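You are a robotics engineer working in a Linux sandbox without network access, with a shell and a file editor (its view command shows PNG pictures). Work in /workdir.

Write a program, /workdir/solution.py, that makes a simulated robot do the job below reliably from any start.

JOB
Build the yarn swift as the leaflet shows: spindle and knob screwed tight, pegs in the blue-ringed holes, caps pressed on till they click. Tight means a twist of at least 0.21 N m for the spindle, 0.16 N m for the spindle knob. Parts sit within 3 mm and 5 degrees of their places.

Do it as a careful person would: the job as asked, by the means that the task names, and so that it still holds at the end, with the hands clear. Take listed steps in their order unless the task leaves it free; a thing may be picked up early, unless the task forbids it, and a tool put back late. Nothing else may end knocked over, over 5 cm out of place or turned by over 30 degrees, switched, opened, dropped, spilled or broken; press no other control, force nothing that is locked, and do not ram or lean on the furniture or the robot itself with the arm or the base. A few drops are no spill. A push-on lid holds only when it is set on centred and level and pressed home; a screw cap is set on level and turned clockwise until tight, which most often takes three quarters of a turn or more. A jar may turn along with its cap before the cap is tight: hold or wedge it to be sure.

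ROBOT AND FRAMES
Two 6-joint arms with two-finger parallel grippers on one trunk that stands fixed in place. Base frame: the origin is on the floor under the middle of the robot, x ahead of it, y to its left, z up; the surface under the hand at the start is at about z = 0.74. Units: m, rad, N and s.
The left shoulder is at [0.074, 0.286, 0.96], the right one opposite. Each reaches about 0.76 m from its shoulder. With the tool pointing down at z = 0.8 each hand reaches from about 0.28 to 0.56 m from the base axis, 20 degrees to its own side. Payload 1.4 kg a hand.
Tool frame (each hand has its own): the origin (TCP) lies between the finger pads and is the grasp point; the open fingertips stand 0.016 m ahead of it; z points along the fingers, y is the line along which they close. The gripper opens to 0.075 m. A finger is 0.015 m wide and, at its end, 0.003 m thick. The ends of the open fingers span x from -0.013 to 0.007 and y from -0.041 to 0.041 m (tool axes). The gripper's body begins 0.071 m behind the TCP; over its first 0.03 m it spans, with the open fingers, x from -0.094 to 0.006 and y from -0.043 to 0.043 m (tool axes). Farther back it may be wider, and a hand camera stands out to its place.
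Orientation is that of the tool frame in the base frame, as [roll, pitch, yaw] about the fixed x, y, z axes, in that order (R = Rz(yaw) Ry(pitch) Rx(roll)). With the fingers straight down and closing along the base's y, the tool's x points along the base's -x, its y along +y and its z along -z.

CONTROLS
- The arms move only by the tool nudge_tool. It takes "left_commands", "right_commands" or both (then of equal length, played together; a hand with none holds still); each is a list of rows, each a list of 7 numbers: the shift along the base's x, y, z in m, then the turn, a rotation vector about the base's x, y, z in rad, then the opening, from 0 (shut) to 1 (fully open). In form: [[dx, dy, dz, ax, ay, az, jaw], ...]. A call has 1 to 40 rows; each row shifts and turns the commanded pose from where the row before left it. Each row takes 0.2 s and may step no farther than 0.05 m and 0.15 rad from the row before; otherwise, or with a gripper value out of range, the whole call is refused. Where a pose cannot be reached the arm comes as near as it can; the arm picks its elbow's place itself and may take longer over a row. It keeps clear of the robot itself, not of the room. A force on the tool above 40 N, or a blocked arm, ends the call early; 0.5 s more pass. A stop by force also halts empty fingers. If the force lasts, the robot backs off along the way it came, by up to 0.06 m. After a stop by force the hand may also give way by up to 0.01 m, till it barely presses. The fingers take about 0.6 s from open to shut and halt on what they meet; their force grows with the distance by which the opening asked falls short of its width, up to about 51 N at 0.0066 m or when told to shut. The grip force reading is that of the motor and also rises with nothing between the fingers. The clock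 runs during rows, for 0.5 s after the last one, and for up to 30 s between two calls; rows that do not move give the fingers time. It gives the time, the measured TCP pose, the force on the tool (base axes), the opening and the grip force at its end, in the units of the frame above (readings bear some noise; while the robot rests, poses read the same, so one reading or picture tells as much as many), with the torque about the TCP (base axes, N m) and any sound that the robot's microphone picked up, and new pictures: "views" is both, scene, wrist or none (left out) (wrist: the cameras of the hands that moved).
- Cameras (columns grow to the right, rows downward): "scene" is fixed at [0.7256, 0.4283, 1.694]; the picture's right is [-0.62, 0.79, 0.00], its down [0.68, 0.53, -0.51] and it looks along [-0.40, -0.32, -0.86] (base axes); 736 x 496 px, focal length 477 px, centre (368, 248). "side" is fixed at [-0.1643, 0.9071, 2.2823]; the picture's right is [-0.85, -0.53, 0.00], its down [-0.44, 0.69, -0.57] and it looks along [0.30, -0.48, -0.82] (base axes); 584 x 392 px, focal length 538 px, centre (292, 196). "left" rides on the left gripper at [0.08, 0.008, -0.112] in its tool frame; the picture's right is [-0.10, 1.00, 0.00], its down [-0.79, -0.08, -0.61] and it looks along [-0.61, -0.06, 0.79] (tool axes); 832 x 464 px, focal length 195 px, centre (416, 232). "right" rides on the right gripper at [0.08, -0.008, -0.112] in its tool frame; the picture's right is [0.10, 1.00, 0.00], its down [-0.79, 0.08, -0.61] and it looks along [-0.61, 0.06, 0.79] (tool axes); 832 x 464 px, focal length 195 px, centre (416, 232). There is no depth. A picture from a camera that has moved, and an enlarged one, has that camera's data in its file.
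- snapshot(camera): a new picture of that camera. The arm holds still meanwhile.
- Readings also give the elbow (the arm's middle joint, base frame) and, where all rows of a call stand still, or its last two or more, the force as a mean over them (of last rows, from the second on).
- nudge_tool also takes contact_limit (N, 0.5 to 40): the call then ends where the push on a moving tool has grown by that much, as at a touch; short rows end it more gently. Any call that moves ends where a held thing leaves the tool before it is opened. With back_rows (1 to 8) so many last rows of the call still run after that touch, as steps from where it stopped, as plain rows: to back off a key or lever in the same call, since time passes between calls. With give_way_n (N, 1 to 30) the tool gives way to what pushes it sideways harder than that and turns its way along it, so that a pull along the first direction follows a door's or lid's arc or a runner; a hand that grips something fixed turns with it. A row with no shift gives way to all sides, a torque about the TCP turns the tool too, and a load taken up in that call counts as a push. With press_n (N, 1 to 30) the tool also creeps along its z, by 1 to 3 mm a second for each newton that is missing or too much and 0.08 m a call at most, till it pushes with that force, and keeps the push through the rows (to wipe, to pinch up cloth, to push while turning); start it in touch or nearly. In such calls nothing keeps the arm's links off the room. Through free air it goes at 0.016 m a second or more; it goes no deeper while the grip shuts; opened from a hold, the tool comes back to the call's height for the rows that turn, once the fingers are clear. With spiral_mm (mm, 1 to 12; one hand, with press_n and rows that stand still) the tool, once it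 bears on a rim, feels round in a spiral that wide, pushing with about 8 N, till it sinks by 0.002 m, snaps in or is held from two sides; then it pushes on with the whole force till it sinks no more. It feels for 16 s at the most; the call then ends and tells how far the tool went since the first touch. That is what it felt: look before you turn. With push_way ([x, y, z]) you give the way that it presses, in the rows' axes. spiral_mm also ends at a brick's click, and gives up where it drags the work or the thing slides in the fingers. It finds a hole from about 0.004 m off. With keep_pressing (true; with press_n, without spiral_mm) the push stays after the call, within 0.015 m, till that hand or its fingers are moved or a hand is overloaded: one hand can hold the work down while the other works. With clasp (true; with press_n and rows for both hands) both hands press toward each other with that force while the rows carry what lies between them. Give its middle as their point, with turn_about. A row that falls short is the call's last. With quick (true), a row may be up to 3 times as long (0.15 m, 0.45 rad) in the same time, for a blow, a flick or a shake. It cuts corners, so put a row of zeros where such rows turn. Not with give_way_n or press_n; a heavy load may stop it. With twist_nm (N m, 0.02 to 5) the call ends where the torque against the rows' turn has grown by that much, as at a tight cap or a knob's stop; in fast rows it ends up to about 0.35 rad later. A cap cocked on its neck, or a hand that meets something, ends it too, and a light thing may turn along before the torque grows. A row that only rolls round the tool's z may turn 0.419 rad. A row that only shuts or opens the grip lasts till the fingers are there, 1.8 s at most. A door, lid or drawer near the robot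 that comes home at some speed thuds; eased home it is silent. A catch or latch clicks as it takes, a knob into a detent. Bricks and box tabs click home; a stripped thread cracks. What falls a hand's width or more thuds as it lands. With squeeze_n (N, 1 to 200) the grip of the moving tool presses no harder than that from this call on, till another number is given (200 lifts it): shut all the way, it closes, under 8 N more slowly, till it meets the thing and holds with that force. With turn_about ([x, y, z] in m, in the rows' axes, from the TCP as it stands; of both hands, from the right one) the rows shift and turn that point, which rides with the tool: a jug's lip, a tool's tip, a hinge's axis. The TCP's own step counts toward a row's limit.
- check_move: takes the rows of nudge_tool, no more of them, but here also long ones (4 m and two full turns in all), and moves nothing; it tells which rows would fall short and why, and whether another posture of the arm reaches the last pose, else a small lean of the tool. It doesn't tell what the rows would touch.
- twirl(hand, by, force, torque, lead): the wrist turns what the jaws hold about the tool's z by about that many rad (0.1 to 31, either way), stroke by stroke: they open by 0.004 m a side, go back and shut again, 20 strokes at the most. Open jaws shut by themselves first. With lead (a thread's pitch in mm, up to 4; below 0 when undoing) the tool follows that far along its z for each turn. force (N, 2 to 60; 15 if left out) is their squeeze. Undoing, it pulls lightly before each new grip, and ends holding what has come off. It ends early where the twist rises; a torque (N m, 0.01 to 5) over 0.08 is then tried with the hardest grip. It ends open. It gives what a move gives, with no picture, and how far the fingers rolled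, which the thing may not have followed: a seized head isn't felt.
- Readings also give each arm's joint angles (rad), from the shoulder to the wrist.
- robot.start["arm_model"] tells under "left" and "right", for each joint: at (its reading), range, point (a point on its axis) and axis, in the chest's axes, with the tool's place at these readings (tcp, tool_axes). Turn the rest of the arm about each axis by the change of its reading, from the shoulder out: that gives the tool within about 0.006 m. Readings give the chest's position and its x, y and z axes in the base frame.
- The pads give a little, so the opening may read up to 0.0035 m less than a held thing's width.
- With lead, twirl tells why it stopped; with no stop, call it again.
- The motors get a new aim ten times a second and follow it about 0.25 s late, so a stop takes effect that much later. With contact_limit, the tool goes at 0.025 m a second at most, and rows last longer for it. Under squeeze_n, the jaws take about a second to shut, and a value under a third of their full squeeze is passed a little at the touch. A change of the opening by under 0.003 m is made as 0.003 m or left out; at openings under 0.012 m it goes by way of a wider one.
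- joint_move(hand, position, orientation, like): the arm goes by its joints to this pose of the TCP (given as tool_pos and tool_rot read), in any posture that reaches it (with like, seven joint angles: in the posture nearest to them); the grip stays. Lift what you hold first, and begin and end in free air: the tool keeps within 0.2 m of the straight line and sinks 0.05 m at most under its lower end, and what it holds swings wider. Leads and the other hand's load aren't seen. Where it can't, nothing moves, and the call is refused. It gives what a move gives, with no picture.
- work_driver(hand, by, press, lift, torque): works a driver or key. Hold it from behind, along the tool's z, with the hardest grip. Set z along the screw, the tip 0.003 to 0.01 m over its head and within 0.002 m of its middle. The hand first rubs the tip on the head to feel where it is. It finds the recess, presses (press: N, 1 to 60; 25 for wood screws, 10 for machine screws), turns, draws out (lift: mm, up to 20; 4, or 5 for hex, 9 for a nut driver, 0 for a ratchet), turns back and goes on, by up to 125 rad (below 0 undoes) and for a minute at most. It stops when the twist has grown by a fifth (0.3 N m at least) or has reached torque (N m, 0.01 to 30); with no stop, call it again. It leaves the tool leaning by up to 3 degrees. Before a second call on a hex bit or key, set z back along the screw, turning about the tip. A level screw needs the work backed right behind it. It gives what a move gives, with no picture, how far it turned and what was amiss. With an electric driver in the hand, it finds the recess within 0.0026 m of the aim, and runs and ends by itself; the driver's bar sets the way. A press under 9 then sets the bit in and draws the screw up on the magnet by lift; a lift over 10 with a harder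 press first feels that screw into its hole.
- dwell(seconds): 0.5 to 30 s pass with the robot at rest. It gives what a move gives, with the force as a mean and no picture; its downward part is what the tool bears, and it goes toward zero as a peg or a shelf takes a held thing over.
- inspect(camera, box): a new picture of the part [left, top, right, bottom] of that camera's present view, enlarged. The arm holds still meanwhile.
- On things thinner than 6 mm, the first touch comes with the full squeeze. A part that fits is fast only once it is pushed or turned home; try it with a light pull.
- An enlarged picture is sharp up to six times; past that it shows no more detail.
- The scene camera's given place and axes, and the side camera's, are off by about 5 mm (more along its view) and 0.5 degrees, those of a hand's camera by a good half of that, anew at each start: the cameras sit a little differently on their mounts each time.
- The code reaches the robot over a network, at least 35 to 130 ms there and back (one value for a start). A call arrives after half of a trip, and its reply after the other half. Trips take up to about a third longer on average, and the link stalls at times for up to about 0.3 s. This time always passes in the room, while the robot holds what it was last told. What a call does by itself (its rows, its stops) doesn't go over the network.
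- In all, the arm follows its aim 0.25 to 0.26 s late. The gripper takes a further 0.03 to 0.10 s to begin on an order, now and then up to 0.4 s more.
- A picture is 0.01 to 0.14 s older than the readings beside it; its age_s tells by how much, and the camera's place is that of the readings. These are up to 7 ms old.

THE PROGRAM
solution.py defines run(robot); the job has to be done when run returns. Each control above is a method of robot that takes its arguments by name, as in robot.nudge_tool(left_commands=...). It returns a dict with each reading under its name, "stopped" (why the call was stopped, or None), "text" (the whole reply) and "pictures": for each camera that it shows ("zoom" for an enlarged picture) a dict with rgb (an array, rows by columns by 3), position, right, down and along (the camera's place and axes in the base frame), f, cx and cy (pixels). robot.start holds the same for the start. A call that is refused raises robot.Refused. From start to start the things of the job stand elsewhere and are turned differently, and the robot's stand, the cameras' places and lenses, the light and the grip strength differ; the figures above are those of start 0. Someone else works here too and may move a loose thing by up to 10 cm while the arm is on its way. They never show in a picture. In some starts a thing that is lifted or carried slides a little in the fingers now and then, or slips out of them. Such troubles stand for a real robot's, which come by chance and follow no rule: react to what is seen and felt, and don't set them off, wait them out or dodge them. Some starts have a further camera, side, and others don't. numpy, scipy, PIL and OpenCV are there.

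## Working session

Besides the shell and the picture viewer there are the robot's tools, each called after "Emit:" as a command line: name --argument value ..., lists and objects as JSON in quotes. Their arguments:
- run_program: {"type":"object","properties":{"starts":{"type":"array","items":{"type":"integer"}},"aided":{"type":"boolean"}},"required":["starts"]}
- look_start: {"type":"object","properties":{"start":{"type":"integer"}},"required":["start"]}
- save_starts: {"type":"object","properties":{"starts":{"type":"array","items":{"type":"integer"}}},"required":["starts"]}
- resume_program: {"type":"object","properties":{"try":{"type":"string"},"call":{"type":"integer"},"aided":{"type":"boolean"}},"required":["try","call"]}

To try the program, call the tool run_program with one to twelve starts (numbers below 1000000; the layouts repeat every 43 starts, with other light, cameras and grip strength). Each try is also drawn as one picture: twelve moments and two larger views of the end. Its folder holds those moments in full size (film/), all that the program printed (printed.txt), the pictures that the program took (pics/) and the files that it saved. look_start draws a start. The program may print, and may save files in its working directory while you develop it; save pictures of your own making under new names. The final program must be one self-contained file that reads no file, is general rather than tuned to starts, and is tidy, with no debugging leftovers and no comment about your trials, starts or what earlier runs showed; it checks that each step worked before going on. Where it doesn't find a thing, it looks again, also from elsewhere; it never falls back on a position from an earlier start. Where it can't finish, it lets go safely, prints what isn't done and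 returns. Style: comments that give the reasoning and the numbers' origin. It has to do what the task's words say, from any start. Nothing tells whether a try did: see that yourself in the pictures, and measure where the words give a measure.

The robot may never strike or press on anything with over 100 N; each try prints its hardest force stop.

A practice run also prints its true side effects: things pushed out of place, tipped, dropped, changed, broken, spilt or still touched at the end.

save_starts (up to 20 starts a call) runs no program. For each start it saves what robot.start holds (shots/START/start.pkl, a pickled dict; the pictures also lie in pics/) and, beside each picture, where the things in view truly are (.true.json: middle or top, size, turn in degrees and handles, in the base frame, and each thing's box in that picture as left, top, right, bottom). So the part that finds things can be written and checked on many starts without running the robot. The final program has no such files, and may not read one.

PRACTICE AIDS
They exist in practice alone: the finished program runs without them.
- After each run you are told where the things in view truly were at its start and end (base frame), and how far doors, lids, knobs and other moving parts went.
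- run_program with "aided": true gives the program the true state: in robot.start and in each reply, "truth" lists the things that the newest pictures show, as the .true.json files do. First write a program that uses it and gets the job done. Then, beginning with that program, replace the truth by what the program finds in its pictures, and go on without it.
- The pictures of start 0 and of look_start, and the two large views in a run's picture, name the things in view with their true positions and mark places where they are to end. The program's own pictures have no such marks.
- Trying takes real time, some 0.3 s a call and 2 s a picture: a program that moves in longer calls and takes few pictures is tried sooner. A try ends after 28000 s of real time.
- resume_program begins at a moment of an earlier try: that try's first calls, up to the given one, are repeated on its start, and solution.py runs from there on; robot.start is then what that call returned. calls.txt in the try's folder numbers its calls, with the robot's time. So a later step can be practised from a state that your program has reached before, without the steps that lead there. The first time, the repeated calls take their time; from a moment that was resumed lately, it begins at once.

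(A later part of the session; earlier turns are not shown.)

```bash
cd /workdir && cat src/g_bench.py src/h_survey.py
```

```text
# ---------------------------------------------------------------- looking and moving about the table

def clearance(movers, obstacle, enough):
    """The least distance between the movers and an obstacle, up to enough."""
    for mover in movers:
        if norm(mover.middle - obstacle.middle) - mover.shape.radius - obstacle.shape.radius < enough:
            T = inv(obstacle.T) @ mover.T
            enough = obstacle.shape.gap(apply(T, mover.shape.points), enough)
            enough = mover.shape.gap(apply(inv(T), obstacle.shape.points), enough) if enough > 0 else enough
    return enough


def room(movers, obstacles, enough):
    for obstacle in obstacles:
        enough = clearance(movers, obstacle, enough)
        if enough <= 0:
            break
    return enough


class Bench:
    """The arms and all that is known of the things on the table."""

    def __init__(self, robot):
        self.robot = robot
        self.left, self.right = self.arms = Arm(robot, "left"), Arm(robot, "right")
        self.stand = Body("stand", STAND, self.left.chest)
        self.cameras = {name: Body(name, T=camera_pose(data), cov=spread(6, 6, 0.6, 0.6))
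                        for name, data in robot.start["pictures"].items()} | {arm.side: arm.camera for arm in self.arms}
        self.things = []
        self.random = np.random.default_rng(0)

    def other(self, arm):
        return self.left if arm is self.right else self.right

    def picture(self, name, box=None):
        """A new picture from a hand's camera or a fixed one, whole or of an enlarged part."""
        if box is None:
            data = self.robot.snapshot(camera=name)["pictures"][name]
        else:
            data = self.robot.inspect(camera=name, box=box)["pictures"]["zoom"]
        robot = [self.stand]
        for arm in self.arms:
            robot += arm.outline(arm.q)[:3] if arm.side == name else arm.outline(arm.q)
            if arm.side == name:
                robot[-3].attach(arm.camera)
        return Picture(data, self.cameras[name], robot)

    def obstacles(self, arm, but=()):
        return [body for body in self.things if not any(body.rides_on(gone) for gone in (arm.camera, *but))] + [self.stand]

    def zoom(self, name, wide, points, margin):
        """An enlarged picture of the points and a margin (m) round them, or None if they are out of view."""
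        pixels = wide.project(points)
        border = margin * wide.f / max(0.05, (np.mean(points, 0) - wide.camera.p) @ wide.camera.axis)
        low, high = pixels.min(0) - border, pixels.max(0) + border
        half = wide.size / 2 * np.clip(np.max((high - low) / wide.size), 1 / 6, 1)
        centre = np.clip((low + high) / 2, half, wide.size - half)
        return self.picture(name, [int(v) for v in (*(centre - half), *(centre + half))]) if wide.holds((low + high) / 2) else None

    def share(self, matches, body):
        """The matched share of a body and what can't spin on it; 1 if too little of them is in view to tell."""
        shares, counts = np.array([match for thing, match in matches.items()
                                   if thing is body or (thing.parent is body and thing.shape is not PALE_ARM)]).T
        return shares @ counts / counts.sum() if counts.sum() > (10 if body.shape.is_round else 40) else 1.0

    def reseat(self, arm, pictures, body):
        """Try the ways in which a body may have gone far and still match in part.

        It may pivot or slide in the fingers, the cross may spin, and the base may be moved along a foot.
        Another pose is taken only if it matches clearly better than the present one.
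        """
        if body is arm.held:
            turns = range(-90, 91, 15) if body.shape.is_round else range(-24, 25, 8)
            slides = [0] if body.shape.radius < 0.05 else [-0.02, 0, 0.02]
            starts = [turned(body.T @ pose((Z if body.shape.is_round else X) * slide), rot(arm.hand.T[:3, 1] * turn * DEG), apply(arm.hand.T, PAD))
                      for turn in turns for slide in slides]
            cov = 4 * body.play
        elif body.shape is PALE_ARM:
            starts, cov = [body.T @ pose(R=rot(Z * turn * DEG)) for turn in range(-90, 90, 9)], spread(0.3, 0.3, 0.5, 5)
        elif body.shape is PALE_FOOT:
            starts, cov = [body.T @ pose(way * slide) for way in (X, Y) for slide in np.arange(-0.1, 0.11, 0.02)], spread(10, 0.3, 0.1, 3)
        else:
            return
        fitted, trials = [thing for thing in self.things if thing.rides_on(body)], []
        for T in [body.T, *starts]:
            body.put(T, cov)
            matches = fit(pictures, fitted, [body], self.things, (12, 6, 3, 1.5))
            trials.append((sum((share - (0.5 if trials else 0.4)) * count for share, count in matches.values()), body.local))
        body.local = max(trials, key=lambda trial: trial[0])[1]

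    def look(self, arm, at, points):
        """Measure the hand's true pose and these bodies' poses in one fit, with the points enlarged.

        Where a body matches badly, the search is widened. Returns each body's matched share.
        """
        pictures = [self.picture(arm.side)]
        pictures += filter(None, [self.zoom(arm.side, pictures[0], np.atleast_2d(points), 0.03)])
        former, poor = [body.local for body in at], []
        for reaches in ((6, 3, 1.5, 0.8), (20, 12, 6, 3, 1.5, 0.8)):
            arm.place_bodies()
            for body, local in zip(at, former):
                body.local = local
            for body in at:
                if body in poor:
                    self.reseat(arm, pictures, body)
                body.cov = body.play
            matches = fit(pictures, self.things, [arm.camera, *at], self.things, reaches)
            shares = {body: self.share(matches, body) for body in at}
            poor = [body for body in at if shares[body] < (0.7 if body is arm.held or body.shape is PALE_FOOT else 0.55)]
            shot(pictures, self.things, self.things, "look")  #dbg
            print(" ".join(f"{b.name} {shares[b]:.2f}/{matches[b][1]}" for b in at if shares[b] < 0.7 or b is arm.held), end=" ")  #dbg
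            if not poor:
                break
        arm.learn()
        return shares

    def travel(self, arm, goal):
        """Bring the arm to these readings by a way that keeps it and its load 15 mm from all else, or 5 mm at a pinch."""
        obstacles = self.obstacles(arm) + self.other(arm).outline(self.other(arm).q)
        load = [(body.shape, inv(arm.hand.T) @ body.T) for body in self.things if body.rides_on(arm.camera)]
        levers = np.array([0.55, 0.55, 0.45, 0.3, 0.25, 0.25 if load else 0.13])

        def room_at(q, enough):
            movers = arm.outline(q)[:3]
            return room(movers + [Body("load", shape, movers[0].T @ T) for shape, T in load], obstacles, enough)

        def raised(q, height):
            # Where straight up is out of reach, the whole arm is lifted about its shoulder.
            above = np.clip(arm.joints_for(shifted(arm.true_tcp(q), Z * height)), LOWEST + 0.1, HIGHEST - 0.1)
            return above if slack(above) > 0 else q - np.eye(6)[1] * height / levers[1]

        def detours():
            yield []
            for height in (0.03, 0.06, 0.1, 0.15):
                yield [raised(arm.q, height), raised(goal, height)]
            yield [raised(arm.q, 0.06), PARKED * arm.mirror, raised(goal, 0.06)]
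            for _ in range(100):
                heights = self.random.uniform(0, 0.15, 3)
                between = arm.q + (goal - arm.q) * self.random.uniform(0, 1, 6) + self.random.normal(0, 0.2, 6)
                yield [raised(arm.q, heights[0]), raised(between, heights[1]), raised(goal, heights[2])]

        # Where the way begins or ends close to something, the margin starts from there and grows after 4 cm.
        ends = [(q, room_at(q, 0.015) - 2 * MM) for q in (arm.q, goal)]
        for margin, growth in ((0.015, 0.15), (0.009, 0.08), (0.005, 0.03)):
            for vias in detours():
                path = [arm.q, *vias, goal]
                steps = np.vstack([np.linspace(a, b, int(norm((b - a) * levers) / 0.015) + 2) for a, b in zip(path, path[1:])])
                margins = np.min([gap + growth * (np.linalg.norm((steps - q) * levers, axis=1) - 0.04).clip(0) for q, gap in ends], 0)
                if all(slack(q) > -0.04 for q in vias) and all(
                        room_at(steps[i], 0.016) >= min(margins[i], margin) for i in self.random.permutation(len(steps))):
                    arm.steer(path[1:], 0.8 if load else 1.0)
                    return
        raise Trouble(f"no free way for the {arm.side} arm")


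# ---------------------------------------------------------------- the survey

# Readings of the left arm (the right one mirrors them): folded out of the way, and four views that
# cover its half of the table from 0.2 m above the pegs and turn every joint.
PARKED = np.array([1.0, -0.25, 2.0, 1.25, 0, 0])
VIEWS = np.array([[0.0, -0.25, 1.85, 1.2, 0, 0], [0.15, 0.3, 1.45, 1.2, 0.3, 1.5],
                  [-0.2, 0.25, 1.55, 1.25, -0.3, -1.5], [-0.8, 0.0, 1.75, 0.9, 0, 0.6]])


class Kit:
    """The parts of the swift, and the other things on the table."""

    def __init__(self):
        self.pale_foot, self.dark_foot = Body("pale foot", PALE_FOOT), Body("dark foot", DARK_FOOT)
        self.pale_arm, self.dark_arm = Body("pale arm", PALE_ARM), Body("dark arm", DARK_ARM)
        self.spindle, self.bush, self.knob = Body("spindle", SPINDLE), Body("bush", BUSH), Body("knob", KNOB)
        self.pegs, self.caps = [Body("peg", PEG) for _ in range(4)], [Body("cap", CAP) for _ in range(4)]
        self.rack, self.rest, self.leaflet = Body("rack", FULL_RACK), Body("rest", REST), Body("leaflet", LEAFLET)


def park(bench, arm):
    if norm(arm.q - PARKED * arm.mirror) > 0.05:
        bench.travel(arm, PARKED * arm.mirror)


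def find_table(picture):
    """The table lies where its mat takes in the most green, counted in squares of a centimetre."""
    grid = np.stack(np.meshgrid(np.arange(0, 1.4, 0.01), np.arange(-1.2, 1.2, 0.01), TABLE_TOP), -1)[:, :, 0]
    green = Evidence(picture, []).at(grid, COLOUR["mat"])[0].clip(-0.15)
    taken_in = cv2.boxFilter(green, -1, tuple(np.round(TABLE.solids[0].corners.max(0)[:2] * 200).astype(int)),
                             borderType=cv2.BORDER_CONSTANT)
    table = Body("table", TABLE, pose(grid.reshape(-1, 3)[taken_in.argmax()]), cov=spread(20, 0.3, 0.02, 0.5))
    if fit([picture], [table], [table, picture.camera], [table], (30, 15, 8, 4, 2))[table][0] < 0.3:
        raise Trouble("the table's edges weren't found")
    return table


def tour(bench, arm, views, reaches):
    """Take a picture at each view and learn the arm's errors from it. Returns them, placed by all that was learnt."""
    stills = []
    for view in views:
        bench.travel(arm, view * arm.mirror)
        picture = bench.picture(arm.side)
        fit([picture], bench.things, [arm.camera], bench.things, reaches[2 * bool(stills):])
        arm.learn()
        stills.append((arm.q, picture.keep()))
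    for q, picture in stills:
        picture.camera.put(arm.true_tcp(q) @ stepped(arm.mount, arm.error[MOUNT]), spread(4, 4, 0.6, 0.6))
    park(bench, arm)
    return [picture for _, picture in stills]


def other_views(bench, arm):
    return tour(bench, arm, VIEWS[1:] + bench.random.uniform(-0.15, 0.15, (3, 6)) * [2, 0.5, 0.5, 1, 1, 2], (12, 8, 5, 3, 2))


def find_groups(bench, pictures, groups, least):
    """Find what is missing of these groups, then fit all things and cameras together and drop the poor matches."""
    views = [Evidence(picture, bench.things) for picture in pictures]
    for group in groups:
        find(bench, views, [body for body in group if body not in bench.things])
    found = [body for group in groups for body in group if body in bench.things]
    for picture in pictures:
        picture.camera.cov = spread(4, 4, 0.6, 0.6)
    matches = fit(pictures, bench.things, found + [picture.camera for picture in pictures], bench.things, (8, 5, 3, 2))
    print(' '.join(f'{b.name} {matches[b][0]:.2f}' for b in found))  #dbg
    for body in found:
        if matches[body][0] < least:
            bench.things.remove(body)
    return [body for group in groups for body in group if body not in bench.things]


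def survey(bench, kit):
    """The table, as the scene camera sees it, is the frame in which all else is measured."""
    for arm in bench.arms:
        park(bench, arm)
    pictures = [bench.picture("scene")]
    bench.things, kit.rack.shape = [find_table(pictures[0])], FULL_RACK
    for arm in bench.arms:
        pictures += tour(bench, arm, VIEWS, (80, 50, 30, 15, 8, 4, 2))

    def find_all(groups, needless=()):
        # The second round has better placed cameras; the later ones have new views as well.
        for number, least in enumerate((0.64, 0.6, 0.5, 0.35)):
            if number > 1:
                pictures.extend(picture for arm in bench.arms for picture in other_views(bench, arm))
            missing = [body for body in find_groups(bench, pictures, groups, least) if not number or body not in needless]
            if not missing:
                return
        raise Trouble(f"the {missing[0].name} wasn't found")

    find_all([[kit.leaflet], [kit.rack], [kit.pale_foot, kit.pale_arm], [kit.dark_foot, kit.dark_arm], [kit.rest]], [kit.rest])
    kit.rack.shape = RACK
    for peg, hole in zip(kit.pegs, RACK_HOLES):
        peg.put(kit.rack.T @ pose(hole), spread(2, 1, 2, 2))
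    bench.things += kit.pegs
    find_all([kit.caps, [kit.bush], [kit.spindle, kit.knob]])
```

```bash
cd /workdir && cat src/i_plan.py src/j_hands.py
```

```text
# ---------------------------------------------------------------- choosing grips and places

@functools.cache
def grips(shape):
    """Ways to hold a part: the hand's poses in its frame, and a cost for the less firm ones.

    A round part is taken at heights (mm) on its axis. A bar is taken just beside its notch, where the fingers
    clear the bar that crosses it, or farther out if need be; 9 or 4 mm deep; from its top or from a side.
    The hand may lean about the line between its pads.
    """
    options = []
    if shape.is_round:
        heights = {SPINDLE: (10, 32), BUSH: (6,), KNOB: (16,), CAP: (10,), PEG: (80, 60)}[shape]
        for z, lean in itertools.product(heights, np.arange(-165, 181, 15) * DEG):
            # The fingertips stay 2.8 mm short of the part's far end, on which it may be standing.
            tips = 2.8 + 7.5 * abs(np.cos(lean)) + 6 * abs(np.sin(lean))
            z = max(z, tips) if np.cos(lean) > 0 else min(z, shape.high[2] / MM - tips)
            options.append((pose(Z * z * MM, rot(Y * lean) @ DOWN), 0))
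            # A part that lies by a plate's edge may leave room for the fingers only 4 mm higher up.
            if abs(np.cos(lean)) < 0.75:
                options.append((options[-1][0] @ pose(-Z * 0.004), 1.5))
    else:
        section = shape.solids[0].corners.max(0) - shape.solids[0].middle
        for (x, cost), (roll, depth), lean in itertools.product(
                ((33, 0), (-46, 0.2), (60, 0.8), (-70, 1), (-100, 2.5)), ((0, 9), (0, 4), (90, 12), (-90, 12)), np.arange(-45, 46, 15) * DEG):
            top = section[1 if roll else 2]
            z = max(top - depth * MM, (2.8 + 7.5 * np.cos(lean) + 6 * abs(np.sin(lean))) * MM - top)
            options.append((pose(Z * section[2], rot(X * roll * DEG)) @ pose([x * MM, 0, z], rot(Y * lean) @ DOWN), cost + 0.8 * (depth < 5)))
    holds, costs = np.array([pad @ pose(-PAD) for pad, _ in options]), np.array([cost for _, cost in options])
    # Nothing but the pads may meet the part.
    free = [room([Body("hand", hand_shape(round(width_of(shape, hold) / MM) + 3), hold)], [Body("part", shape)], 0.01) > 0.5 * MM for hold in holds]
    return holds[free], costs[free]


def width_of(shape, hold):
    """How wide the part is where the pads of this hold meet it."""
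    if not shape.is_round:
        return np.ptp(shape.solids[0].corners[:, np.abs(hold[:3, 1]).argmax()])
    z = apply(hold, PAD)[2]
    return 2 * max([solid.corners[:, 1].max() for solid in shape.solids
                    if solid.corners[:, 2].min() < z + 5 * MM and solid.corners[:, 2].max() > z - 5 * MM], default=0)


def spins(shape):
    """The turns about its z that leave a part as it was, clockwise from above."""
    return np.array([flat(np.zeros(3), -a) for a in np.arange(0, 360, 15 if shape.is_round else 180) * DEG])


def nearest_spin(shape, goal, T):
    """Of the poses that are as good as the goal, the one nearest to T."""
    if shape.is_round:
        return pose(goal[:3, 3], swing(T[:3, 2], goal[:3, 2]) @ T[:3, :3])
    return max(goal @ spins(shape), key=lambda option: option[:3, 0] @ T[:3, 0])


def on_mat(table, points, margin):
    return np.all(np.abs(apply(inv(table.T), points))[:, :2] < TABLE.high[:2] - margin)


def lowest(poses, corners):
    """The lowest corner's height at each pose, given a row of poses and a set of corners for each hold."""
    return np.einsum("hsj,hcj->hsc", poses[..., 2, :3], corners).min(-1) + poses[..., 2, 3]


class Stances:
    """Hand poses of one arm, a row of them for each hold, and what each costs.

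    Reach and the height above the table are worked out for all at once. Room among the obstacles, on
    the way down from rise above as well, is slow to work out, so that is done only when asked.
    """

    def __init__(self, arm, poses, costs, widths, obstacles, rise, sides=(0.004,)):
        self.arm, self.poses, self.widths, self.obstacles, self.sides = arm, poses, widths, obstacles, sides
        self.low, self.high = arm.joints_for(poses), arm.joints_for(backed_off(poses, rise))
        ease = np.minimum(slack(self.low), slack(self.high))
        corners = np.array([hand_shape(round((width + 2 * sides[-1]) / MM)).corners for width in widths])
        above = lowest(poses, corners) - TABLE_TOP
        tilt = np.arccos(np.clip(-poses[..., 2, 2], -1, 1))
        # Postures in which something went wrong are shunned.
        costs = costs + sum(3 * np.exp(-np.sum((self.low - q) ** 2, -1) / 0.3 ** 2) for q in arm.mishaps)
        self.costs = np.where((ease > 0.06) & (above > 0.8 * MM) & (tilt < 70 * DEG),
                              costs + 0.15 / np.abs(ease) + tilt ** 2 + 0.1 * self.low[..., 5] ** 2 + 1.5 * MM / np.abs(above), np.inf)
        self.openings = np.zeros(self.costs.shape)

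    def check(self, hold, spin):
        """Add the cost of a tight squeeze, with the jaws opened less widely if that helps. False if done before."""
        if self.openings[hold, spin] or self.costs[hold, spin] == np.inf:
            return False
        low, high, options = self.low[hold, spin], self.high[hold, spin], []
        for side in self.sides:
            opening, gap = min(FULL_OPENING, self.widths[hold] + 2 * side), 0.01
            for share in (0, 0.25, 0.6, 1):
                gap = gap if gap < 1 * MM else room(self.arm.outline(low + (high - low) * share, opening)[:3], self.obstacles, gap)
            options.append((4 * MM / gap - 0.4 + (self.sides[0] - side) / (3 * MM) if gap >= 1 * MM else np.inf, opening))
            if options[-1][0] < 1.3:
                break
        cost, self.openings[hold, spin] = min(options)
        self.costs[hold, spin] += cost
        return True

    def best(self, hold=0):
        """The cheapest checked stance of a hold: its cost, the hand's pose and the opening."""
        while self.check(hold, spin := self.costs[hold].argmin()):
            pass
        return self.costs[hold, spin], self.poses[hold, spin], self.openings[hold, spin]

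    def stroke(self, hold=0):
        """The longest run of neighbouring stances, up to 150 degrees, that are all free."""
        count = self.costs.shape[1]
        for spin in range(count):
            self.check(hold, spin)
        runs = [list(itertools.takewhile(lambda spin: self.costs[hold, spin] < 5, np.arange(first, first + 11) % count))
                for first in range(count)]
        return max(runs, key=lambda run: np.sum(1 / self.costs[hold, run] + 1))


class Goal:
    """Where a part is to go: a pose on a target body, and the play that it has there.

    They first touch at the height entry above that; a thread or a snap holds the part up at the height
    catch. A screw is to be tightened to twist (N m).
    """

    def __init__(self, target, local, entry=0.0, catch=0.0, twist=0.0, play=None):
        self.target, self.local, self.entry, self.catch, self.twist, self.play = target, local, entry, catch, twist, play

    @property
    def T(self):
        return self.target.T @ self.local


class Plan:
    """The cheapest way to bring a part to its goal, setting it down on the way where one grip won't do.

    Setting down passes a part from hand to hand, turns it, or stands it up: let go within 20 degrees
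    of a resting tilt, it rights itself. A bar would tip onto its side only beyond 59 degrees, so it is given 40.
    """

    def __init__(self, bench, body, goal):
        self.bench, self.body, self.shape, self.goal = bench, body, body.shape, goal
        self.holds, self.costs = grips(body.shape)
        self.obstacles = [thing for thing in bench.things if not thing.rides_on(body)] + [bench.stand]
        self.at_goal = [self.giving(arm, self.holds) for arm in bench.arms]
        self.stops = []

    def stances(self, arm, poses, costs, holds, *more):
        return Stances(arm, poses, costs, [width_of(self.shape, hold) for hold in holds], self.obstacles, *more)

    def taking(self, arm, T):
        if self.shape.is_round:
            # This spin makes one pair of the stances close their fingers level.
            T = T @ flat(np.zeros(3), np.arctan2(T[2, 1], T[2, 0]))
        poses = T @ spins(self.shape) @ self.holds[:, None]
        askew = np.abs(poses[..., 2, 1])
        return self.stances(arm, poses, self.costs[:, None] + np.where(askew < 0.7, 3 * askew ** 2, np.inf), self.holds, 0.05, (0.007, 0.003))

    def giving(self, arm, holds):
        return self.stances(arm, self.goal.T @ spins(self.shape) @ holds[:, None], 0, holds, self.goal.entry + 0.015)

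    def setting(self, arm, holds, T):
        level = T @ spins(self.shape) @ holds[:, None]
        if self.shape.is_round:
            leans = (0,) if self.shape is PEG else (0, -10, 10, -20, 20)
            options = [(level @ pose(R=rot(Y * lean * DEG)), 0.2, abs(lean) / 12) for lean in leans]
        else:
            options = [(T @ spins(self.shape) @ pose(R=rot(X * roll * DEG)) @ holds[:, None], 0.8, abs(roll) / 10) for roll in (0, -40, 40)]
        poses = np.hstack([poses for poses, _, _ in options])
        costs = np.hstack([np.where(np.abs(poses[..., 2, 1]) < askew, cost, np.inf) for poses, askew, cost in options])

        # Where the fingertips would meet the table first, the part may drop the last few millimetres.
        parts = poses @ np.linalg.inv(holds)[:, None]
        tips = np.array([hand_shape(round(width_of(self.shape, hold) / MM) + 8).corners for hold in holds])
        bottom = parts[..., 2, 3] + (parts[..., 2, :3] @ self.shape.corners.T).min(-1)
        drop = (bottom + 2 * MM - lowest(poses, tips)).clip(0)
        poses[..., :2, 3] += T[:2, 3] - parts[..., :2, 3]
        poses[..., 2, 3] += TABLE_TOP + drop - bottom
        return self.stances(arm, poses, costs + np.where(drop < 5 * MM, drop / (2.5 * MM), np.inf), holds, 0.04)

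    def add_stops(self, count):
        """Draw resting poses on the open mat, at an easy distance from one of the arms, till there are so many."""
        bench, shape = self.bench, self.shape
        tilts = {SPINDLE: (0, 0, 105), KNOB: (0, 0, 90), CAP: (0, 0, 90), PEG: (90,)}.get(shape, (0,))
        for attempt in range(3000):
            if len(self.stops) >= count:
                break
            turn = rot(Z * bench.random.uniform(0, 2 * np.pi)) @ rot(Y * bench.random.choice(tilts) * DEG)
            middle = bench.arms[attempt % 2].foot[:3, 3] + rot(Z * bench.random.uniform(-1.2, 1.2))[0] * bench.random.uniform(0.25, 0.55)
            middle[2] = TABLE_TOP - ((shape.corners - shape.middle) @ turn[2]).min()
            ghost = Body("ghost", shape, pose(middle - turn @ shape.middle, turn))
            margin = 0.05 - attempt * 1e-5
            if on_mat(self.obstacles[0], apply(ghost.T, shape.corners), margin) and room([ghost], self.obstacles[1:], margin) >= margin:
                self.stops.append((ghost.T, [self.setting(arm, self.holds, ghost.T) for arm in bench.arms],
                                   [self.taking(arm, ghost.T) for arm in bench.arms]))

    # A route is its cost and a chain of (stances, hold): taking, setting down, taking again, ..., giving.

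    def route_by(self, takings, held):
        return min(((3 + cost + routes[hold][0], [(stances, hold)] + routes[hold][1]) for stances, routes in zip(takings, held)
                    for hold, cost in enumerate(stances.costs.min(1))), key=lambda route: route[0])

    def routes(self):
        """The best routes to the goal from each arm and hold, and from each stop."""
        held = [[(cost, [(stances, hold)]) for hold, cost in enumerate(stances.costs.min(1))] for stances in self.at_goal]
        for _ in range(3):
            lying = [self.route_by(takings, held) for _, _, takings in self.stops]
            for (_, settings, _), (rest, chain) in zip(self.stops, lying):
                for stances, routes in zip(settings, held):
                    costs = stances.costs.min(1) + rest
                    for hold in np.flatnonzero(costs < [route[0] for route in routes]):
                        routes[hold] = costs[hold], [(stances, hold)] + chain
        return held, lying

    def search(self, best_route):
        """Check the route that seems best till it stays so; where it is dear, draw more stops and try again."""
        for count, content in ((0, 10), (20, 18), (50, 28), (100, 1000)):
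            self.add_stops(count)
            while True:
                cost, chain = best_route()
                if cost > content:
                    break
                if not any([stances.check(hold, stances.costs[hold].argmin()) for stances, hold in chain]):
                    print(f"plan {self.body.name} {cost:.1f} stops {len(self.stops)}", [(st.arm.side[0], h, round(angle(st.poses[h, st.costs[h].argmin()][:3, 2], -Z) / DEG), round(st.costs[h].min(), 1).item()) for st, h in chain])  #dbg
                    return chain[0]
        raise Trouble(f"no grip brings the {self.body.name} to its place")

    def first_grip(self):
        """The arm, the hand's pose and the opening with which to take the part from where it lies."""
        takings = [self.taking(arm, self.body.T) for arm in self.bench.arms]
        stances, hold = self.search(lambda: self.route_by(takings, self.routes()[0]))
        return stances.arm, *stances.best(hold)[1:]

    def any_stop(self, arm):
        """The hand's pose at which to set down what it holds, when nothing more is to be done with it."""
        self.add_stops(30)
        cost, hand, _ = min((self.setting(arm, arm.grasp[None], T).best() for T, _, _ in self.stops), key=lambda best: best[0])
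        if cost == np.inf:
            raise Trouble(f"no place to set the {self.body.name} down")
        return hand

    def next_place(self, arm):
        """For the hold that the arm really has: the hand's pose to go to, and whether that is at the goal."""
        holds = arm.grasp[None]
        giving, settings = self.giving(arm, holds), []

        def best_route():
            settings.extend(self.setting(arm, holds, T) for T, _, _ in self.stops[len(settings):])
            return min([(giving.costs.min(), [(giving, 0)])] + [
                (stances.costs.min() + rest, [(stances, 0)] + chain) for stances, (rest, chain) in zip(settings, self.routes()[1])],
                key=lambda route: route[0])

        stances, _ = self.search(best_route)
        return stances.best()[1], stances is giving


# ---------------------------------------------------------------- taking, carrying and setting down

def examine(bench, arm, body):
    """Measure a loose part from close by. False if it isn't about where it was thought to be."""
    others = [thing for thing in bench.things if not thing.rides_on(body)]
    pictures = [bench.picture(arm.side)]
    fit(pictures, others, [arm.camera], bench.things, (10, 5, 2.5, 1.2))
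    arm.learn()
    near = apply(body.T, body.shape.corners) if body.shape.is_round else body.middle[None]
    pictures += filter(None, [bench.zoom(arm.side, pictures[0], near, 0.02 if body.shape.is_round else 0.06)])
    share, trial = settle(pictures, body.shape, body.T, spread(8, 5, 10, 5), others)
    print(f"examine {body.name} {share:.2f} {off(trial.T, body.T)} tilt {angle(trial.axis, Z) / DEG:.0f}")  #dbg
    shot(pictures, [trial], others + [trial], "ex")  #dbg
    if share > 0.5:
        body.put(trial.T)
        body.play = trial.play
    return share > 0.5


def draw_back(arm):
    if norm(arm.q - PARKED * arm.mirror) > 0.05:
        arm.rise(0.05)


def seek(bench, body):
    """Find a part that has moved, with all that rides on it: in what the cameras see now, then in ever more views."""
    print("seek", body.name)  #dbg
    for arm in bench.arms:
        draw_back(arm)
    before, play = body.T, body.play
    riders = [thing for thing in bench.things if thing.rides_on(body) and thing is not body]
    bench.things = [thing for thing in bench.things if not thing.rides_on(body)]
    if body.parent or not riders:
        body.goal = None
    body.attach(None)
    pictures = [bench.picture(arm.side).keep() for arm in bench.arms] + [bench.picture("scene")]
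    for least in (0.6, 0.55, 0.45, 0.35):
        if not find_groups(bench, pictures, [[body]], least):
            if riders:
                body.put(nearest_spin(body.shape, body.T, before))
                body.play = play
                bench.things += riders
            return
        for arm in sorted(bench.arms, key=lambda arm: norm(arm.foot[:3, 3] - body.p)):
            park(bench, bench.other(arm))
            pictures += other_views(bench, arm)
    bench.things += [body, *riders]
    raise Trouble(f"the {body.name} wasn't found")


def square_up(arm):
    """The pads centre and square what they hold: it can only slide between them and turn about their line."""
    body, hand = arm.held, arm.hand.T
    across, pad = hand[:3, 1], apply(hand, PAD)
    if body.shape.is_round:
        turn = swing(body.axis, body.axis - across * (across @ body.axis))
    else:
        turn = swing(max((*body.T[:3, 1:3].T, *-body.T[:3, 1:3].T), key=lambda face: face @ across), across)
    T = turned(body.T, turn, pad)
    body.put(shifted(T, across * (across @ (pad - apply(T, body.shape.solids[0].middle)))))
    axes, lever = arm.hand.local[:3, :3], body.local[:3, 3] - apply(arm.hand.local, PAD)
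    carry = np.block([[axes, np.cross(axes.T, lever).T], [np.zeros((3, 3)), axes]])
    body.play = carry @ np.diag([2.5 * MM, 1 * MM, 2.5 * MM, 0.6 * DEG, 3 * DEG, 0.6 * DEG]) ** 2 @ carry.T


def look_in_hand(bench, arm, also=(), points=None):
    """Measure how the held part lies in the fingers, and where these other bodies are."""
    body = arm.held
    square_up(arm)
    before = body.local  #dbg
    shares = bench.look(arm, [body, *also], body.middle if points is None else points)
    print(f"in hand {off(body.local, before)}", end=" ")  #dbg
    return shares


def grip(bench, plan):
    """Close the fingers on the part. Returns the arm that holds it, or None if it lay otherwise than was thought."""
    body = plan.body
    arm, hand, opening = plan.first_grip()
    hold = inv(body.T) @ hand
    park(bench, bench.other(arm))
    arm.opening = opening
    bench.travel(arm, arm.joints_for(backed_off(hand, 0.05)))
    for height in (0.022, 0):
        before = body.T
        if not examine(bench, arm, body):
            raise Lost(body)
        body.put(nearest_spin(body.shape, body.T, before))
        hand = body.T @ hold
        stance = plan.stances(arm, hand[None, None], 0, [hold], height + 0.02, ((opening - width_of(body.shape, hold)) / 2,))
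        if norm(body.middle - apply(before, body.shape.middle)) > 0.015 or stance.best()[0] == np.inf:
            return None
        arm.line(backed_off(hand, height))
    if 1 * MM < norm(arm.hand.p - hand[:3, 3]) < 7 * MM:
        arm.line(hand)
    print(f"at grip {off(arm.hand.T, hand)}", end=" ")  #dbg
    if norm(arm.hand.p - hand[:3, 3]) < 5 * MM:
        arm.jaws(0)
    print(f"width {arm.width / MM:.1f}")  #dbg
    if arm.opening or abs(arm.width - width_of(body.shape, hold)) > 0.005:
        arm.mishaps.append(arm.joints_for(hand))
        arm.jaws(opening)
        arm.rise(0.05)
        return None
    body.attach(arm.camera)
    arm.held = body
    square_up(arm)
    return arm


def let_go(arm, target=None):
    """Open the jaws and rise clear. The part now lies loose, or rides on the target."""
    body, side = arm.held, arm.width
    body.attach(target)
    arm.held = None
    arm.jaws(side + 0.01)
    top = apply(body.T, body.shape.corners)[:, 2].max()
    arm.rise(np.clip(top - arm.hand.p[2] + 0.03, 0.04, 0.07))


def set_down(bench, arm, hand):
    """Stand the held part on the table, with the hand at this pose."""
    body = arm.held
    bench.travel(arm, arm.joints_for(shifted(hand, Z * 0.03)))
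    look_in_hand(bench, arm)
    T = hand @ inv(arm.grasp)
    if not body.shape.is_round and angle(T[:3, 2], Z) < 20 * DEG:
        hand = turned(hand, swing(T[:3, 2], Z), T[:3, 3])
    corners = np.vstack([apply(hand @ inv(arm.grasp), body.shape.corners), apply(hand, arm.hand.shape.corners) - Z * MM])
    hand = shifted(hand, Z * (TABLE_TOP - corners[:, 2].min()))
    arm.line(shifted(hand, Z * 0.006))
    arm.line(hand, 0.15, press=0.7)
    print(f"set down {off(arm.hand.T, hand)}")  #dbg
    let_go(arm)
    if angle(body.axis, Z) < 48 * DEG:
        body.put(pose([*body.p[:2], TABLE_TOP], swing(body.axis, Z) @ body.T[:3, :3]))


def clear_hands(bench):
    """Set down what the hands hold, and fold the arms out of the way."""
    for arm in bench.arms:
        draw_back(arm)
        if arm.held:
            set_down(bench, arm, Plan(bench, arm.held, Goal(bench.things[0], np.eye(4))).any_stop(arm))
    for arm in bench.arms:
        park(bench, arm)


def fetch(bench, body, goal):
    """Bring the part to just above its goal, from wherever it is. Returns the arm that holds it."""
    if any(arm.held not in (None, body) for arm in bench.arms):
        clear_hands(bench)
    plan = Plan(bench, body, goal)
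    for _ in range(12):
        arm = next((arm for arm in bench.arms if arm.held is body), None) or grip(bench, plan)
        if arm:
            arm.rise(0.05)
            look_in_hand(bench, arm)
            hand, at_goal = plan.next_place(arm)
            if at_goal:
                bench.travel(arm, arm.joints_for(shifted(hand, Z * (goal.entry + 0.015))))
                return arm
            set_down(bench, arm, hand)
    raise Trouble(f"the {body.name} couldn't be brought to its place")
```

```bash
cd /workdir && cat src/k_fitting.py src/l_job.py src/z_run.py
```

```text
# ---------------------------------------------------------------- fitting parts together

# Both threads are M8.
PITCH = 1.25 * MM


def assembly(bench, body):
    """The pale foot under this body, and all that has play on it.

    Each is put back on its seat, so that errors don't add up from look to look.
    """
    while body.parent:
        body = body.parent
    body.put(flat([*body.p[:2], TABLE_TOP], yaw_of(body.T)))
    parts = [thing for thing in bench.things if thing.rides_on(body) and thing is not body and thing.play is not None]
    for part in parts:
        if part.goal:
            part.local = pose(part.goal.local[:3, 3], part.local[:3, :3])
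    return [body, *parts]


def seat_of(body, goal):
    return nearest_spin(body.shape, goal.T, body.T)


def height_over(body, goal):
    return (inv(goal.T) @ body.T)[2, 3]


def is_on(body, goal, height):
    """Whether a part sits over its goal within the 3 mm and 5 degrees allowed, and no higher than this."""
    miss = step_between(seat_of(body, goal), body.T)
    return norm(miss[:2]) < 3 * MM and miss[2] < height and norm(miss[3:5]) < 5 * DEG


def look_at_swift(bench, arm, body, least=0.35):
    """Measure the swift, with this part of it enlarged. The base must still be there, and the part match at least so well."""
    swift = assembly(bench, body)
    shares = bench.look(arm, swift, body.middle)
    if shares[swift[0]] < 0.35:
        raise Lost(swift[0])
    if shares[body] < least:
        raise Lost(body)


def look_at_joint(bench, arm, goal):
    """Measure the held part against its goal."""
    swift = assembly(bench, goal.target)
    shares = look_in_hand(bench, arm, swift, np.array([goal.T[:3, 3], arm.held.p]))
    if shares[swift[0]] < 0.35:
        raise Lost(swift[0])
    if goal.target.shape is PEG and shares[goal.target] < 0.35:
        raise Lost(goal.target)


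def line_up(bench, arm, goal, height, aside):
    """Bring the held part to this height over its goal, by looking and correcting. False if it needs a new plan."""
    body = arm.held
    for _ in range(5):
        look_at_joint(bench, arm, goal)
        wanted = shifted(seat_of(body, goal), Z * height + aside)
        miss = step_between(body.T, wanted)
        print(f"miss {off(body.T, wanted)}")  #dbg
        if norm(miss[:2]) > 0.025 or norm(miss[3:]) > 12 * DEG:
            return False
        if norm(miss[:2]) < 0.7 * MM and abs(miss[2]) < 2 * MM and norm(miss[3:]) < 0.8 * DEG:
            break
        # Sideways first, as long as the part is well above.
        if norm(miss[:2]) > 3 * MM and miss[2] < -5 * MM:
            arm.line(shifted(wanted, -Z * (miss[2] + 5 * MM)) @ arm.grasp, 0.3)
        arm.line(wanted @ arm.grasp, 0.3)
        if norm(miss[:2]) < 2 * MM and abs(miss[2]) < 3 * MM and norm(miss[3:]) < 2 * DEG:
            if norm((body.p - wanted[:3, 3])[:2]) > 0.7 * MM:
                arm.line(wanted @ arm.grasp, 0.3)
            break
    return True


def lower(arm, goal, aside):
    """Let the held part down in steps, short ones where it enters, so that it bears with 5 N at most if it catches."""
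    body = arm.held
    seat = shifted(seat_of(body, goal), aside)
    height = goal.entry + 0.004
    while height > goal.catch and body.p[2] - seat[2, 3] < height + 0.005:
        height = max(goal.catch, height - (0.003 if height > goal.entry - 0.003 else 0.008))
        arm.line(shifted(seat, Z * height) @ arm.grasp, 0.15, press=2 if height < goal.entry - 0.005 else 0.5)
        print(f"{height / MM:.0f}:{off(body.T, seat).split(' |')[0]})", end=" ")  #dbg


def insert(bench, arm, goal):
    """Put the held part on its goal. Where it lands on a rim, lift it and try again, ever farther to the side.

    The cross gives way by a centimetre under a part that has missed, so only a look tells whether it is in.
    """
    mark(bench, f"hover{bench.robot.n}")  #dbg
    for attempt in range(12):
        aside = rot(Z * 2.4 * attempt)[0] * 0.6 * MM * np.sqrt(max(0, attempt - 2))
        if not line_up(bench, arm, goal, goal.entry + 0.004, aside):
            return False
        hover = arm.hand.T
        lower(arm, goal, aside)
        look_at_joint(bench, arm, goal)
        left = height_over(arm.held, goal) - goal.catch
        print(f"LEFT {left / MM:.1f}")  #dbg
        if left < min(3.5 * MM, 0.4 * (goal.entry - goal.catch)):
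            return True
        arm.line(shifted(hover, Z * 0.003), 0.3)
    arm.mishaps.append(arm.q)
    return False


def set_level(body):
    body.local = pose(body.goal.local[:3, 3], swing(body.local[:3, 2], Z) @ body.local[:3, :3])


def ease(arm, goal):
    """Take the load off before letting go. With a part of the cross in hand, lead that level and toward its place.

    Let go while it is rocked, the cross would kick against the fingers and spin.
    """
    body = goal.target
    while body.parent:
        set_level(body)
        if body.shape is PALE_ARM:
            amiss = step_between(body.T, seat_of(body, body.goal))[5]
            body.local = body.local @ pose(R=rot(Z * np.clip(amiss, -10 * DEG, 10 * DEG)))
        body = body.parent
    arm.line(shifted(seat_of(arm.held, goal), Z * goal.catch * bool(goal.twist)) @ arm.grasp, 0.15, press=0)


def build_in(body, goal):
    body.goal, body.play = goal, goal.play
    set_level(body)


def fit_part(bench, body, goal):
    """Fit a part that drops into its place, and look whether it stays there."""
    if not is_on(body, goal, 3 * MM) or any(arm.held is body for arm in bench.arms):
        arm = fetch(bench, body, goal)
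        if not insert(bench, arm, goal):
            return
        ease(arm, goal)
        let_go(arm, goal.target)
        body.play = spread(0.4, 1.5, 1, 1.5)
        look_at_swift(bench, arm, body)
        print(f"SEATED? {body.name} {off(body.T, seat_of(body, goal))}")  #dbg
    # A peg's height shows badly, and the press on its cap will send it home.
    if is_on(body, goal, (6 if body.shape is PEG else 3) * MM):
        body.attach(goal.target)
        build_in(body, goal)


def press_on(bench, cap, goal):
    """Press a cap down, ever harder, till it is heard to snap. The cross first rocks down by 9 mm."""
    arm = fetch(bench, cap, goal)
    arm.sounds, level = "", goal.T[2, 3]
    if not insert(bench, arm, goal):
        return
    seat = pose([*cap.p[:2], level - 0.009], cap.T[:3, :3])
    for press in (8, 12, 15, 18, 21, 24):
        if "snap" not in arm.sounds and cap.p[2] > seat[2, 3] - 0.013:
            arm.line(seat @ arm.grasp, 0.15, press=press)
            print(f"press {press} {off(cap.T, seat)}", end=" ")  #dbg
    ease(arm, goal)
    if "snap" in arm.sounds:
        let_go(arm, goal.target)
        build_in(cap, goal)
        cap.play = spread(0.3, 1, 0.5, 1)
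        look_at_swift(bench, arm, cap)
        print(f"SEATED? cap {off(cap.T, seat_of(cap, goal))}")  #dbg
        build_in(cap, goal)


def twist_of(arm):
    """The twist on a screw: the lesser of what the roll joint's spring tells, less its friction, and the reading."""
    return min((arm.aim - arm.q - FRICTION)[5] * STIFFNESS[5], arm.reply[arm.side + "_ft_torque"][2])


def free_stroke(bench, arm, body, goal):
    """The hand's poses, 15 degrees apart, through the longest turn that it has room for on the screw's head."""
    hold = pose(Z * (12 if body.shape is SPINDLE else 17) * MM, DOWN) @ pose(-PAD)
    poses = shifted(goal.T, Z * max(0, height_over(body, goal))) @ spins(body.shape) @ hold
    stances = Stances(arm, poses[None], 0, [width_of(body.shape, hold)], bench.obstacles(arm, [body]), 0.01, (0.006,))
    return poses[stances.stroke()]


def turn(arm, stroke, goal, far):
    """One stroke: one move if the seat is far. Near it the twist is read every 15 degrees, then every 3."""
    arm.steer([arm.joints_for(stroke[0])], press=12)
    path = [arm.joints_for(shifted(T, -Z * PITCH * i / 24)) for i, T in enumerate(stroke)]
    if far:
        arm.steer(path[1:], 0.8, press=12)
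    else:
        steps, done = np.vstack([np.linspace(a, b, 5, endpoint=False) for a, b in zip(path, path[1:])]), 0
        while done + 5 < len(steps) and twist_of(arm) < goal.twist:
            done += 5 if twist_of(arm) < 0.12 else 1
            arm.steer([steps[done]], 0.8, press=12)
            print(f"{twist_of(arm) * 100:.0f}", end=" ")  #dbg
    twist = twist_of(arm)
    print(f"twist {twist:.2f}")  #dbg
    arm.steer([arm.q], press=0)
    return twist


def tighten(bench, arm, body, goal, to_go):
    """Turn a part down its thread, stroke by stroke, till it is tight. It has at least so far to go.

    The hand bears down with 12 N all the while. That gives the feet some 0.5 N m of hold on the mat: enough
    to tighten against, and they would slip before a thread came to harm.
    """
    width, twist = 2 * body.shape.high[0], None
    for number in range(60):
        # A look is needed where the part wasn't felt or the feet may have slipped, and else at every third stroke.
        if twist is None or twist > 0.15 or number % 3 == 0:
            body.put(shifted(goal.T, Z * np.clip(height_over(body, goal), 0, goal.catch)))
            body.play = spread(0.1, 1.5, 0.1, 1)
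            look_at_swift(bench, arm, body, 0.25 if twist is None else 0)
        # A twist that comes while the part is still high is a jam, not the seat.
        if twist and twist >= goal.twist and min(to_go, height_over(body, goal)) < 2 * MM:
            print(f"TIGHT h {height_over(body, goal) / MM:.1f} to go {to_go / MM:.1f}")  #dbg
            build_in(body, goal)
            return arm.rise(0.06)
        stroke = free_stroke(bench, arm, body, goal)
        if len(stroke) < 3:
            raise Trouble(f"no room to turn the {body.name}")
        now = np.argmax(stroke[:, :3, 0] @ arm.hand.T[:3, 0])
        if not number:
            arm.line(stroke[now])
        arm.steer([arm.joints_for(T) for T in stroke[now::-1]])
        print(f"stroke {number} h {height_over(body, goal) / MM:.1f} hand {off(arm.hand.T, stroke[0]).split(' |')[0]}) yaw {yaw_of(goal.T) / DEG:.0f}", end=" ")  #dbg
        arm.jaws(0)
        twist = turn(arm, stroke, goal, to_go > 1.2 * MM) if abs(arm.width - width) < 0.005 else None
        if twist is not None and twist < goal.twist:
            advance = PITCH * (len(stroke) - 1) / 24
            to_go -= advance
            body.put(shifted(body.T, -Z * advance))
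        arm.jaws(width + 0.012)
    raise Trouble(f"the {body.name} didn't become tight")


def screw_on(bench, body, goal):
    """Set a part on its thread, and tighten it with the hand that has the longer stroke there."""
    if is_on(body, goal, goal.catch + 2 * MM) and all(arm.held is not body for arm in bench.arms):
        clear_hands(bench)
        body.attach(goal.target)
        to_go = height_over(body, goal) - 2 * MM
    else:
        arm, to_go = fetch(bench, body, goal), goal.catch
        if not insert(bench, arm, goal):
            return
        ease(arm, goal)
        let_go(arm, goal.target)
    arm, stroke = max(((arm, free_stroke(bench, arm, body, goal)) for arm in bench.arms),
                      key=lambda choice: len(choice[1]) - norm(choice[0].hand.p - body.p))
    if len(stroke) < 3:
        raise Trouble(f"no room to turn the {body.name}")
    park(bench, bench.other(arm))
    arm.opening = 2 * body.shape.high[0] + 0.012
    bench.travel(arm, arm.joints_for(backed_off(stroke[0], body.shape.high[2])))
    tighten(bench, arm, body, goal, to_go)


def square_cross(bench, cross):
    """Look at the finished swift. If the cross has spun from its place, lead it back by a cap between open fingers."""
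    caps = [thing for thing in bench.things if thing.shape is CAP]
    holds = np.array([hold for hold in grips(CAP)[0] if hold[2, 2] < -0.8])
    options = []
    for arm, cap in itertools.product(bench.arms, caps):
        poses = cap.T @ spins(CAP) @ holds[:, None]
        outward = np.abs(poses[..., :3, 1] @ unit((cap.p - cross.p) * [1, 1, 0]))
        options.append((arm, cap, Stances(arm, poses, 6 * outward, [0.03] * len(holds), bench.obstacles(arm, [cap]), 0.04, (0.007,))))
    arm, cap, (cost, hand, opening) = min(((arm, cap, stances.best(hold)) for arm, cap, stances in options for hold in range(len(holds))),
                                          key=lambda option: option[2][0])
    if cost == np.inf:
        raise Trouble("no cap can be reached to turn the cross by")
    hold = inv(cap.T) @ hand
    park(bench, bench.other(arm))
    arm.opening = opening
    bench.travel(arm, arm.joints_for(backed_off(hand, 0.04)))
    look_at_swift(bench, arm, cap.parent)
    amiss = step_between(cross.T, seat_of(cross, cross.goal))[5]
    print(f"CROSS {amiss / DEG:.1f}")  #dbg
    if 2 * DEG < abs(amiss) and norm((cap.T @ hold - hand)[:3, 3]) < 0.015:
        hand = cap.T @ hold
        arm.line(backed_off(hand, 0.02))
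        arm.line(hand)
        arm.jaws(0.033)
        for share in (0.5, 1):
            spin = rot(Z * share * np.clip(amiss, -20 * DEG, 20 * DEG))
            arm.line(turned(hand, spin, cross.p), 0.08)
        cross.put(turned(cross.T, spin, cross.p))
        arm.jaws(0.033)
        arm.jaws(opening)
        arm.rise(0.04)
    return abs(amiss) <= 2 * DEG


# ---------------------------------------------------------------- the job

ARM_TURN = 45 * DEG
BLUE_HOLE = 0.15


def choose_site(bench, foot):
    """Where to build: clear of all else, and within reach for the bars, the screws and all four pegs."""
    table = bench.things[0]
    obstacles = [thing for thing in bench.things[1:] if thing is not foot] + [bench.stand]
    layers = [(PALE_FOOT, 0, 0), (DARK_FOOT, 0, 90 * DEG), (PALE_ARM, 0.054, ARM_TURN), (DARK_ARM, 0.054, ARM_TURN + 90 * DEG)]
    holes = np.array([rot(Z * (ARM_TURN + i * 90 * DEG)) @ X * BLUE_HOLE for i in range(4)])
    # The hand must still get at the small parts from above when the cross is on.
    columns = [Body("column", PEG, pose([*thing.middle[:2], TABLE_TOP])) for thing in obstacles if thing.shape.is_round]

    def strain(T):
        def beyond(arm, points, easy):
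            return (max(0, np.linalg.norm((np.atleast_2d(points) - arm.foot[:3, 3])[:, :2], axis=1).max() - easy) / 0.02) ** 2

        # Upright, a hand reaches 0.46 m from its arm's foot, and 0.42 m all the way round; leaning by 45 degrees,
        # 0.58 m with ease. The right hand is to set all four pegs, since a peg can't well be passed on.
        return (min(beyond(bench.left, T[:3, 3], 0.46), 4) + beyond(bench.right, apply(T, holes), 0.58) / 2
                + min(beyond(bench.right, T[:3, 3], 0.43), 2 + beyond(bench.left, T[:3, 3], 0.42)))

    def crowding(T):
        ghosts = [Body("ghost", shape, T @ flat(Z * z, yaw)) for shape, z, yaw in layers]
        ghosts += [Body("ghost", PEG, T @ pose(hole + Z * 0.06)) for hole in holes]
        gap = room(ghosts, obstacles, 0.06)
        if gap < 0.008 or not all(on_mat(table, apply(bar.T, bar.shape.corners), 0.01) for bar in ghosts[:2]):
            return np.inf
        return 0.05 / gap + sum(8 * (1 - room([column], ghosts[2:], 0.05) / 0.05) ** 2 for column in columns)

    here = foot.T
    sites = [flat([*bench.random.uniform([0.3, -0.15], [0.5, 0.2]), TABLE_TOP], bench.random.uniform(0, np.pi)) for _ in range(3000)]
    # Leaving the foot where it lies saves a move, which is worth some strain.
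    least, best = strain(here) + crowding(here) - 1.5 if not foot.parent and angle(foot.axis, Z) < 3 * DEG else np.inf, None
    for T in sorted(sites, key=strain):
        if strain(T) + 0.8 > least:
            break
        least, best = min((least, best), (strain(T) + crowding(T), T), key=lambda site: site[0])
    print(f"site {least:.1f}", None if best is None else (best[:2, 3].round(3), round(yaw_of(best) / DEG)), "from", here[:2, 3].round(3))  #dbg
    return best


def lay_foot(bench, foot, goal):
    """Lay the pale foot, stud up, where the swift can be built."""
    site = choose_site(bench, foot)
    if site is not None:
        arm = fetch(bench, foot, Goal(Body("site", T=site), np.eye(4)))
        set_down(bench, arm, nearest_spin(PALE_FOOT, site, foot.T) @ arm.grasp)
        if not examine(bench, arm, foot):
            raise Lost(foot)
    if angle(foot.axis, Z) < 3 * DEG:
        foot.goal, foot.play = goal, spread(2, 0.4, 0.15, 1.5)


Step = collections.namedtuple("Step", "number name action parts goal")


def leaflet(kit):
    """The leaflet's steps. The heights follow from the parts' sizes; the twists are well over the 0.21 and 0.16 N m asked."""
    # A lapped bar can turn by a degree in its notch.
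    foot, cross, lapped = kit.pale_foot, kit.pale_arm, spread(0.15, 0.1, 0.05, 0.6)
    holes = [Goal(bar, pose([x, 0, 0.006]), 0.014, play=spread(0.3, 0.5, 1.5, 1))
             for bar in (kit.pale_arm, kit.dark_arm) for x in (-BLUE_HOLE, BLUE_HOLE)]
    return [
        Step(1, "lay the pale foot", lay_foot, [foot], Goal(foot, np.eye(4))),
        Step(2, "fit the dark foot", fit_part, [kit.dark_foot], Goal(foot, flat(Z * 0, 90 * DEG), 0.026, play=lapped)),
        Step(3, "screw the spindle on", screw_on, [kit.spindle], Goal(foot, pose(Z * 0.024), 0.014, 0.0075, twist=0.36)),
        Step(4, "fit the bush", fit_part, [kit.bush], Goal(foot, pose(Z * 0.042), 0.045)),
        Step(5, "fit the pale arm", fit_part, [cross], Goal(foot, flat(Z * 0.054, ARM_TURN), 0.033, play=spread(0.4, 0.4, 1.5, 2))),
        Step(6, "fit the dark arm", fit_part, [kit.dark_arm], Goal(cross, flat(Z * 0, 90 * DEG), 0.033, play=lapped)),
        Step(7, "screw the knob on", screw_on, [kit.knob], Goal(foot, pose(Z * 0.075), 0.012, 0.0065, twist=0.3)),
        *(Step(8, "fit a peg", fit_part, kit.pegs, hole) for hole in holes),
        *(Step(9, "press a cap on", press_on, kit.caps, Goal(peg, pose(Z * 0.109), 0.008, 0.002)) for peg in kit.pegs)]


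def undone(bench, steps):
    """The steps still to do. Of like ones the farthest comes first, so that the arm needn't reach over a peg."""
    return sorted((step for step in steps if all(part.goal is not step.goal for part in step.parts)),
                  key=lambda step: (step.number, -norm(step.goal.T[:3, 3] - bench.right.foot[:3, 3])))


def next_part(bench, parts):
    """Of the like parts not yet built in: the one that was begun with, else the one with the most room round it."""
    def freedom(part):
        return room([part], [thing for thing in bench.things[1:] if thing is not part and thing.shape is not RACK], 0.04)

    return max((part for part in parts if part.goal is None), key=lambda part: (part.parent is not None, freedom(part)))


def build(bench, kit, steps):
    """Do the first step that isn't done till none is left, finding again whatever gets lost on the way."""
    tries, missing, troubles = collections.Counter(), [], 0
    while True:
        step = next(iter(undone(bench, steps)), None)
        part, task = (next_part(bench, step.parts), step.goal) if step else (kit.pale_arm, None)
        mark(bench, f"step{len(steps) - len(undone(bench, steps))}_{tries[task]}")  #dbg
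        tries[task] += 1
        if tries[task] > 15:
            raise Trouble("fifteen tries failed")
        try:
            if troubles:
                clear_hands(bench)
                # Where the same step runs into trouble twice running, the part may not lie as was thought.
                if troubles > 1 and not missing and part.parent is None:
                    missing.append(part)
            if missing:
                seek(bench, missing[-1])
                missing.pop()
            elif step:
                step.action(bench, part, step.goal)
            elif square_cross(bench, kit.pale_arm):
                return
            troubles = 0
        except Lost as lost:
            body = lost.args[0]
            print("LOST", body.name)  #dbg
            for arm in bench.arms:
                if arm.held is body:
                    arm.held = None
                    body.attach(None)
            missing += [body] * (body not in missing)
        except Trouble as trouble:
            print("Starting the step anew:", trouble)
            troubles += 1


def finish(bench, steps):
    """Set down what is still in hand, fold the arms away, and tell what isn't done."""
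    for _ in range(3):
        try:
            clear_hands(bench)
            break
        except Lost:
            for arm in bench.arms:
                arm.held = None if arm.width < 0.005 else arm.held
        except Trouble as trouble:
            print("The hands aren't clear yet:", trouble)
    left = collections.Counter(step.name for step in undone(bench, steps))
    print("Not done: " + ", ".join(name + f" ({count} times)" * (count > 1) for name, count in left.items()) if left else "The swift is built.")


def run(robot):
    bench, kit = Bench(robot), Kit()
    steps = leaflet(kit)
    try:
        survey(bench, kit)
        build(bench, kit, steps)
    except Trouble as trouble:
        print("Giving up:", trouble)
    finally:
        finish(bench, steps)
```

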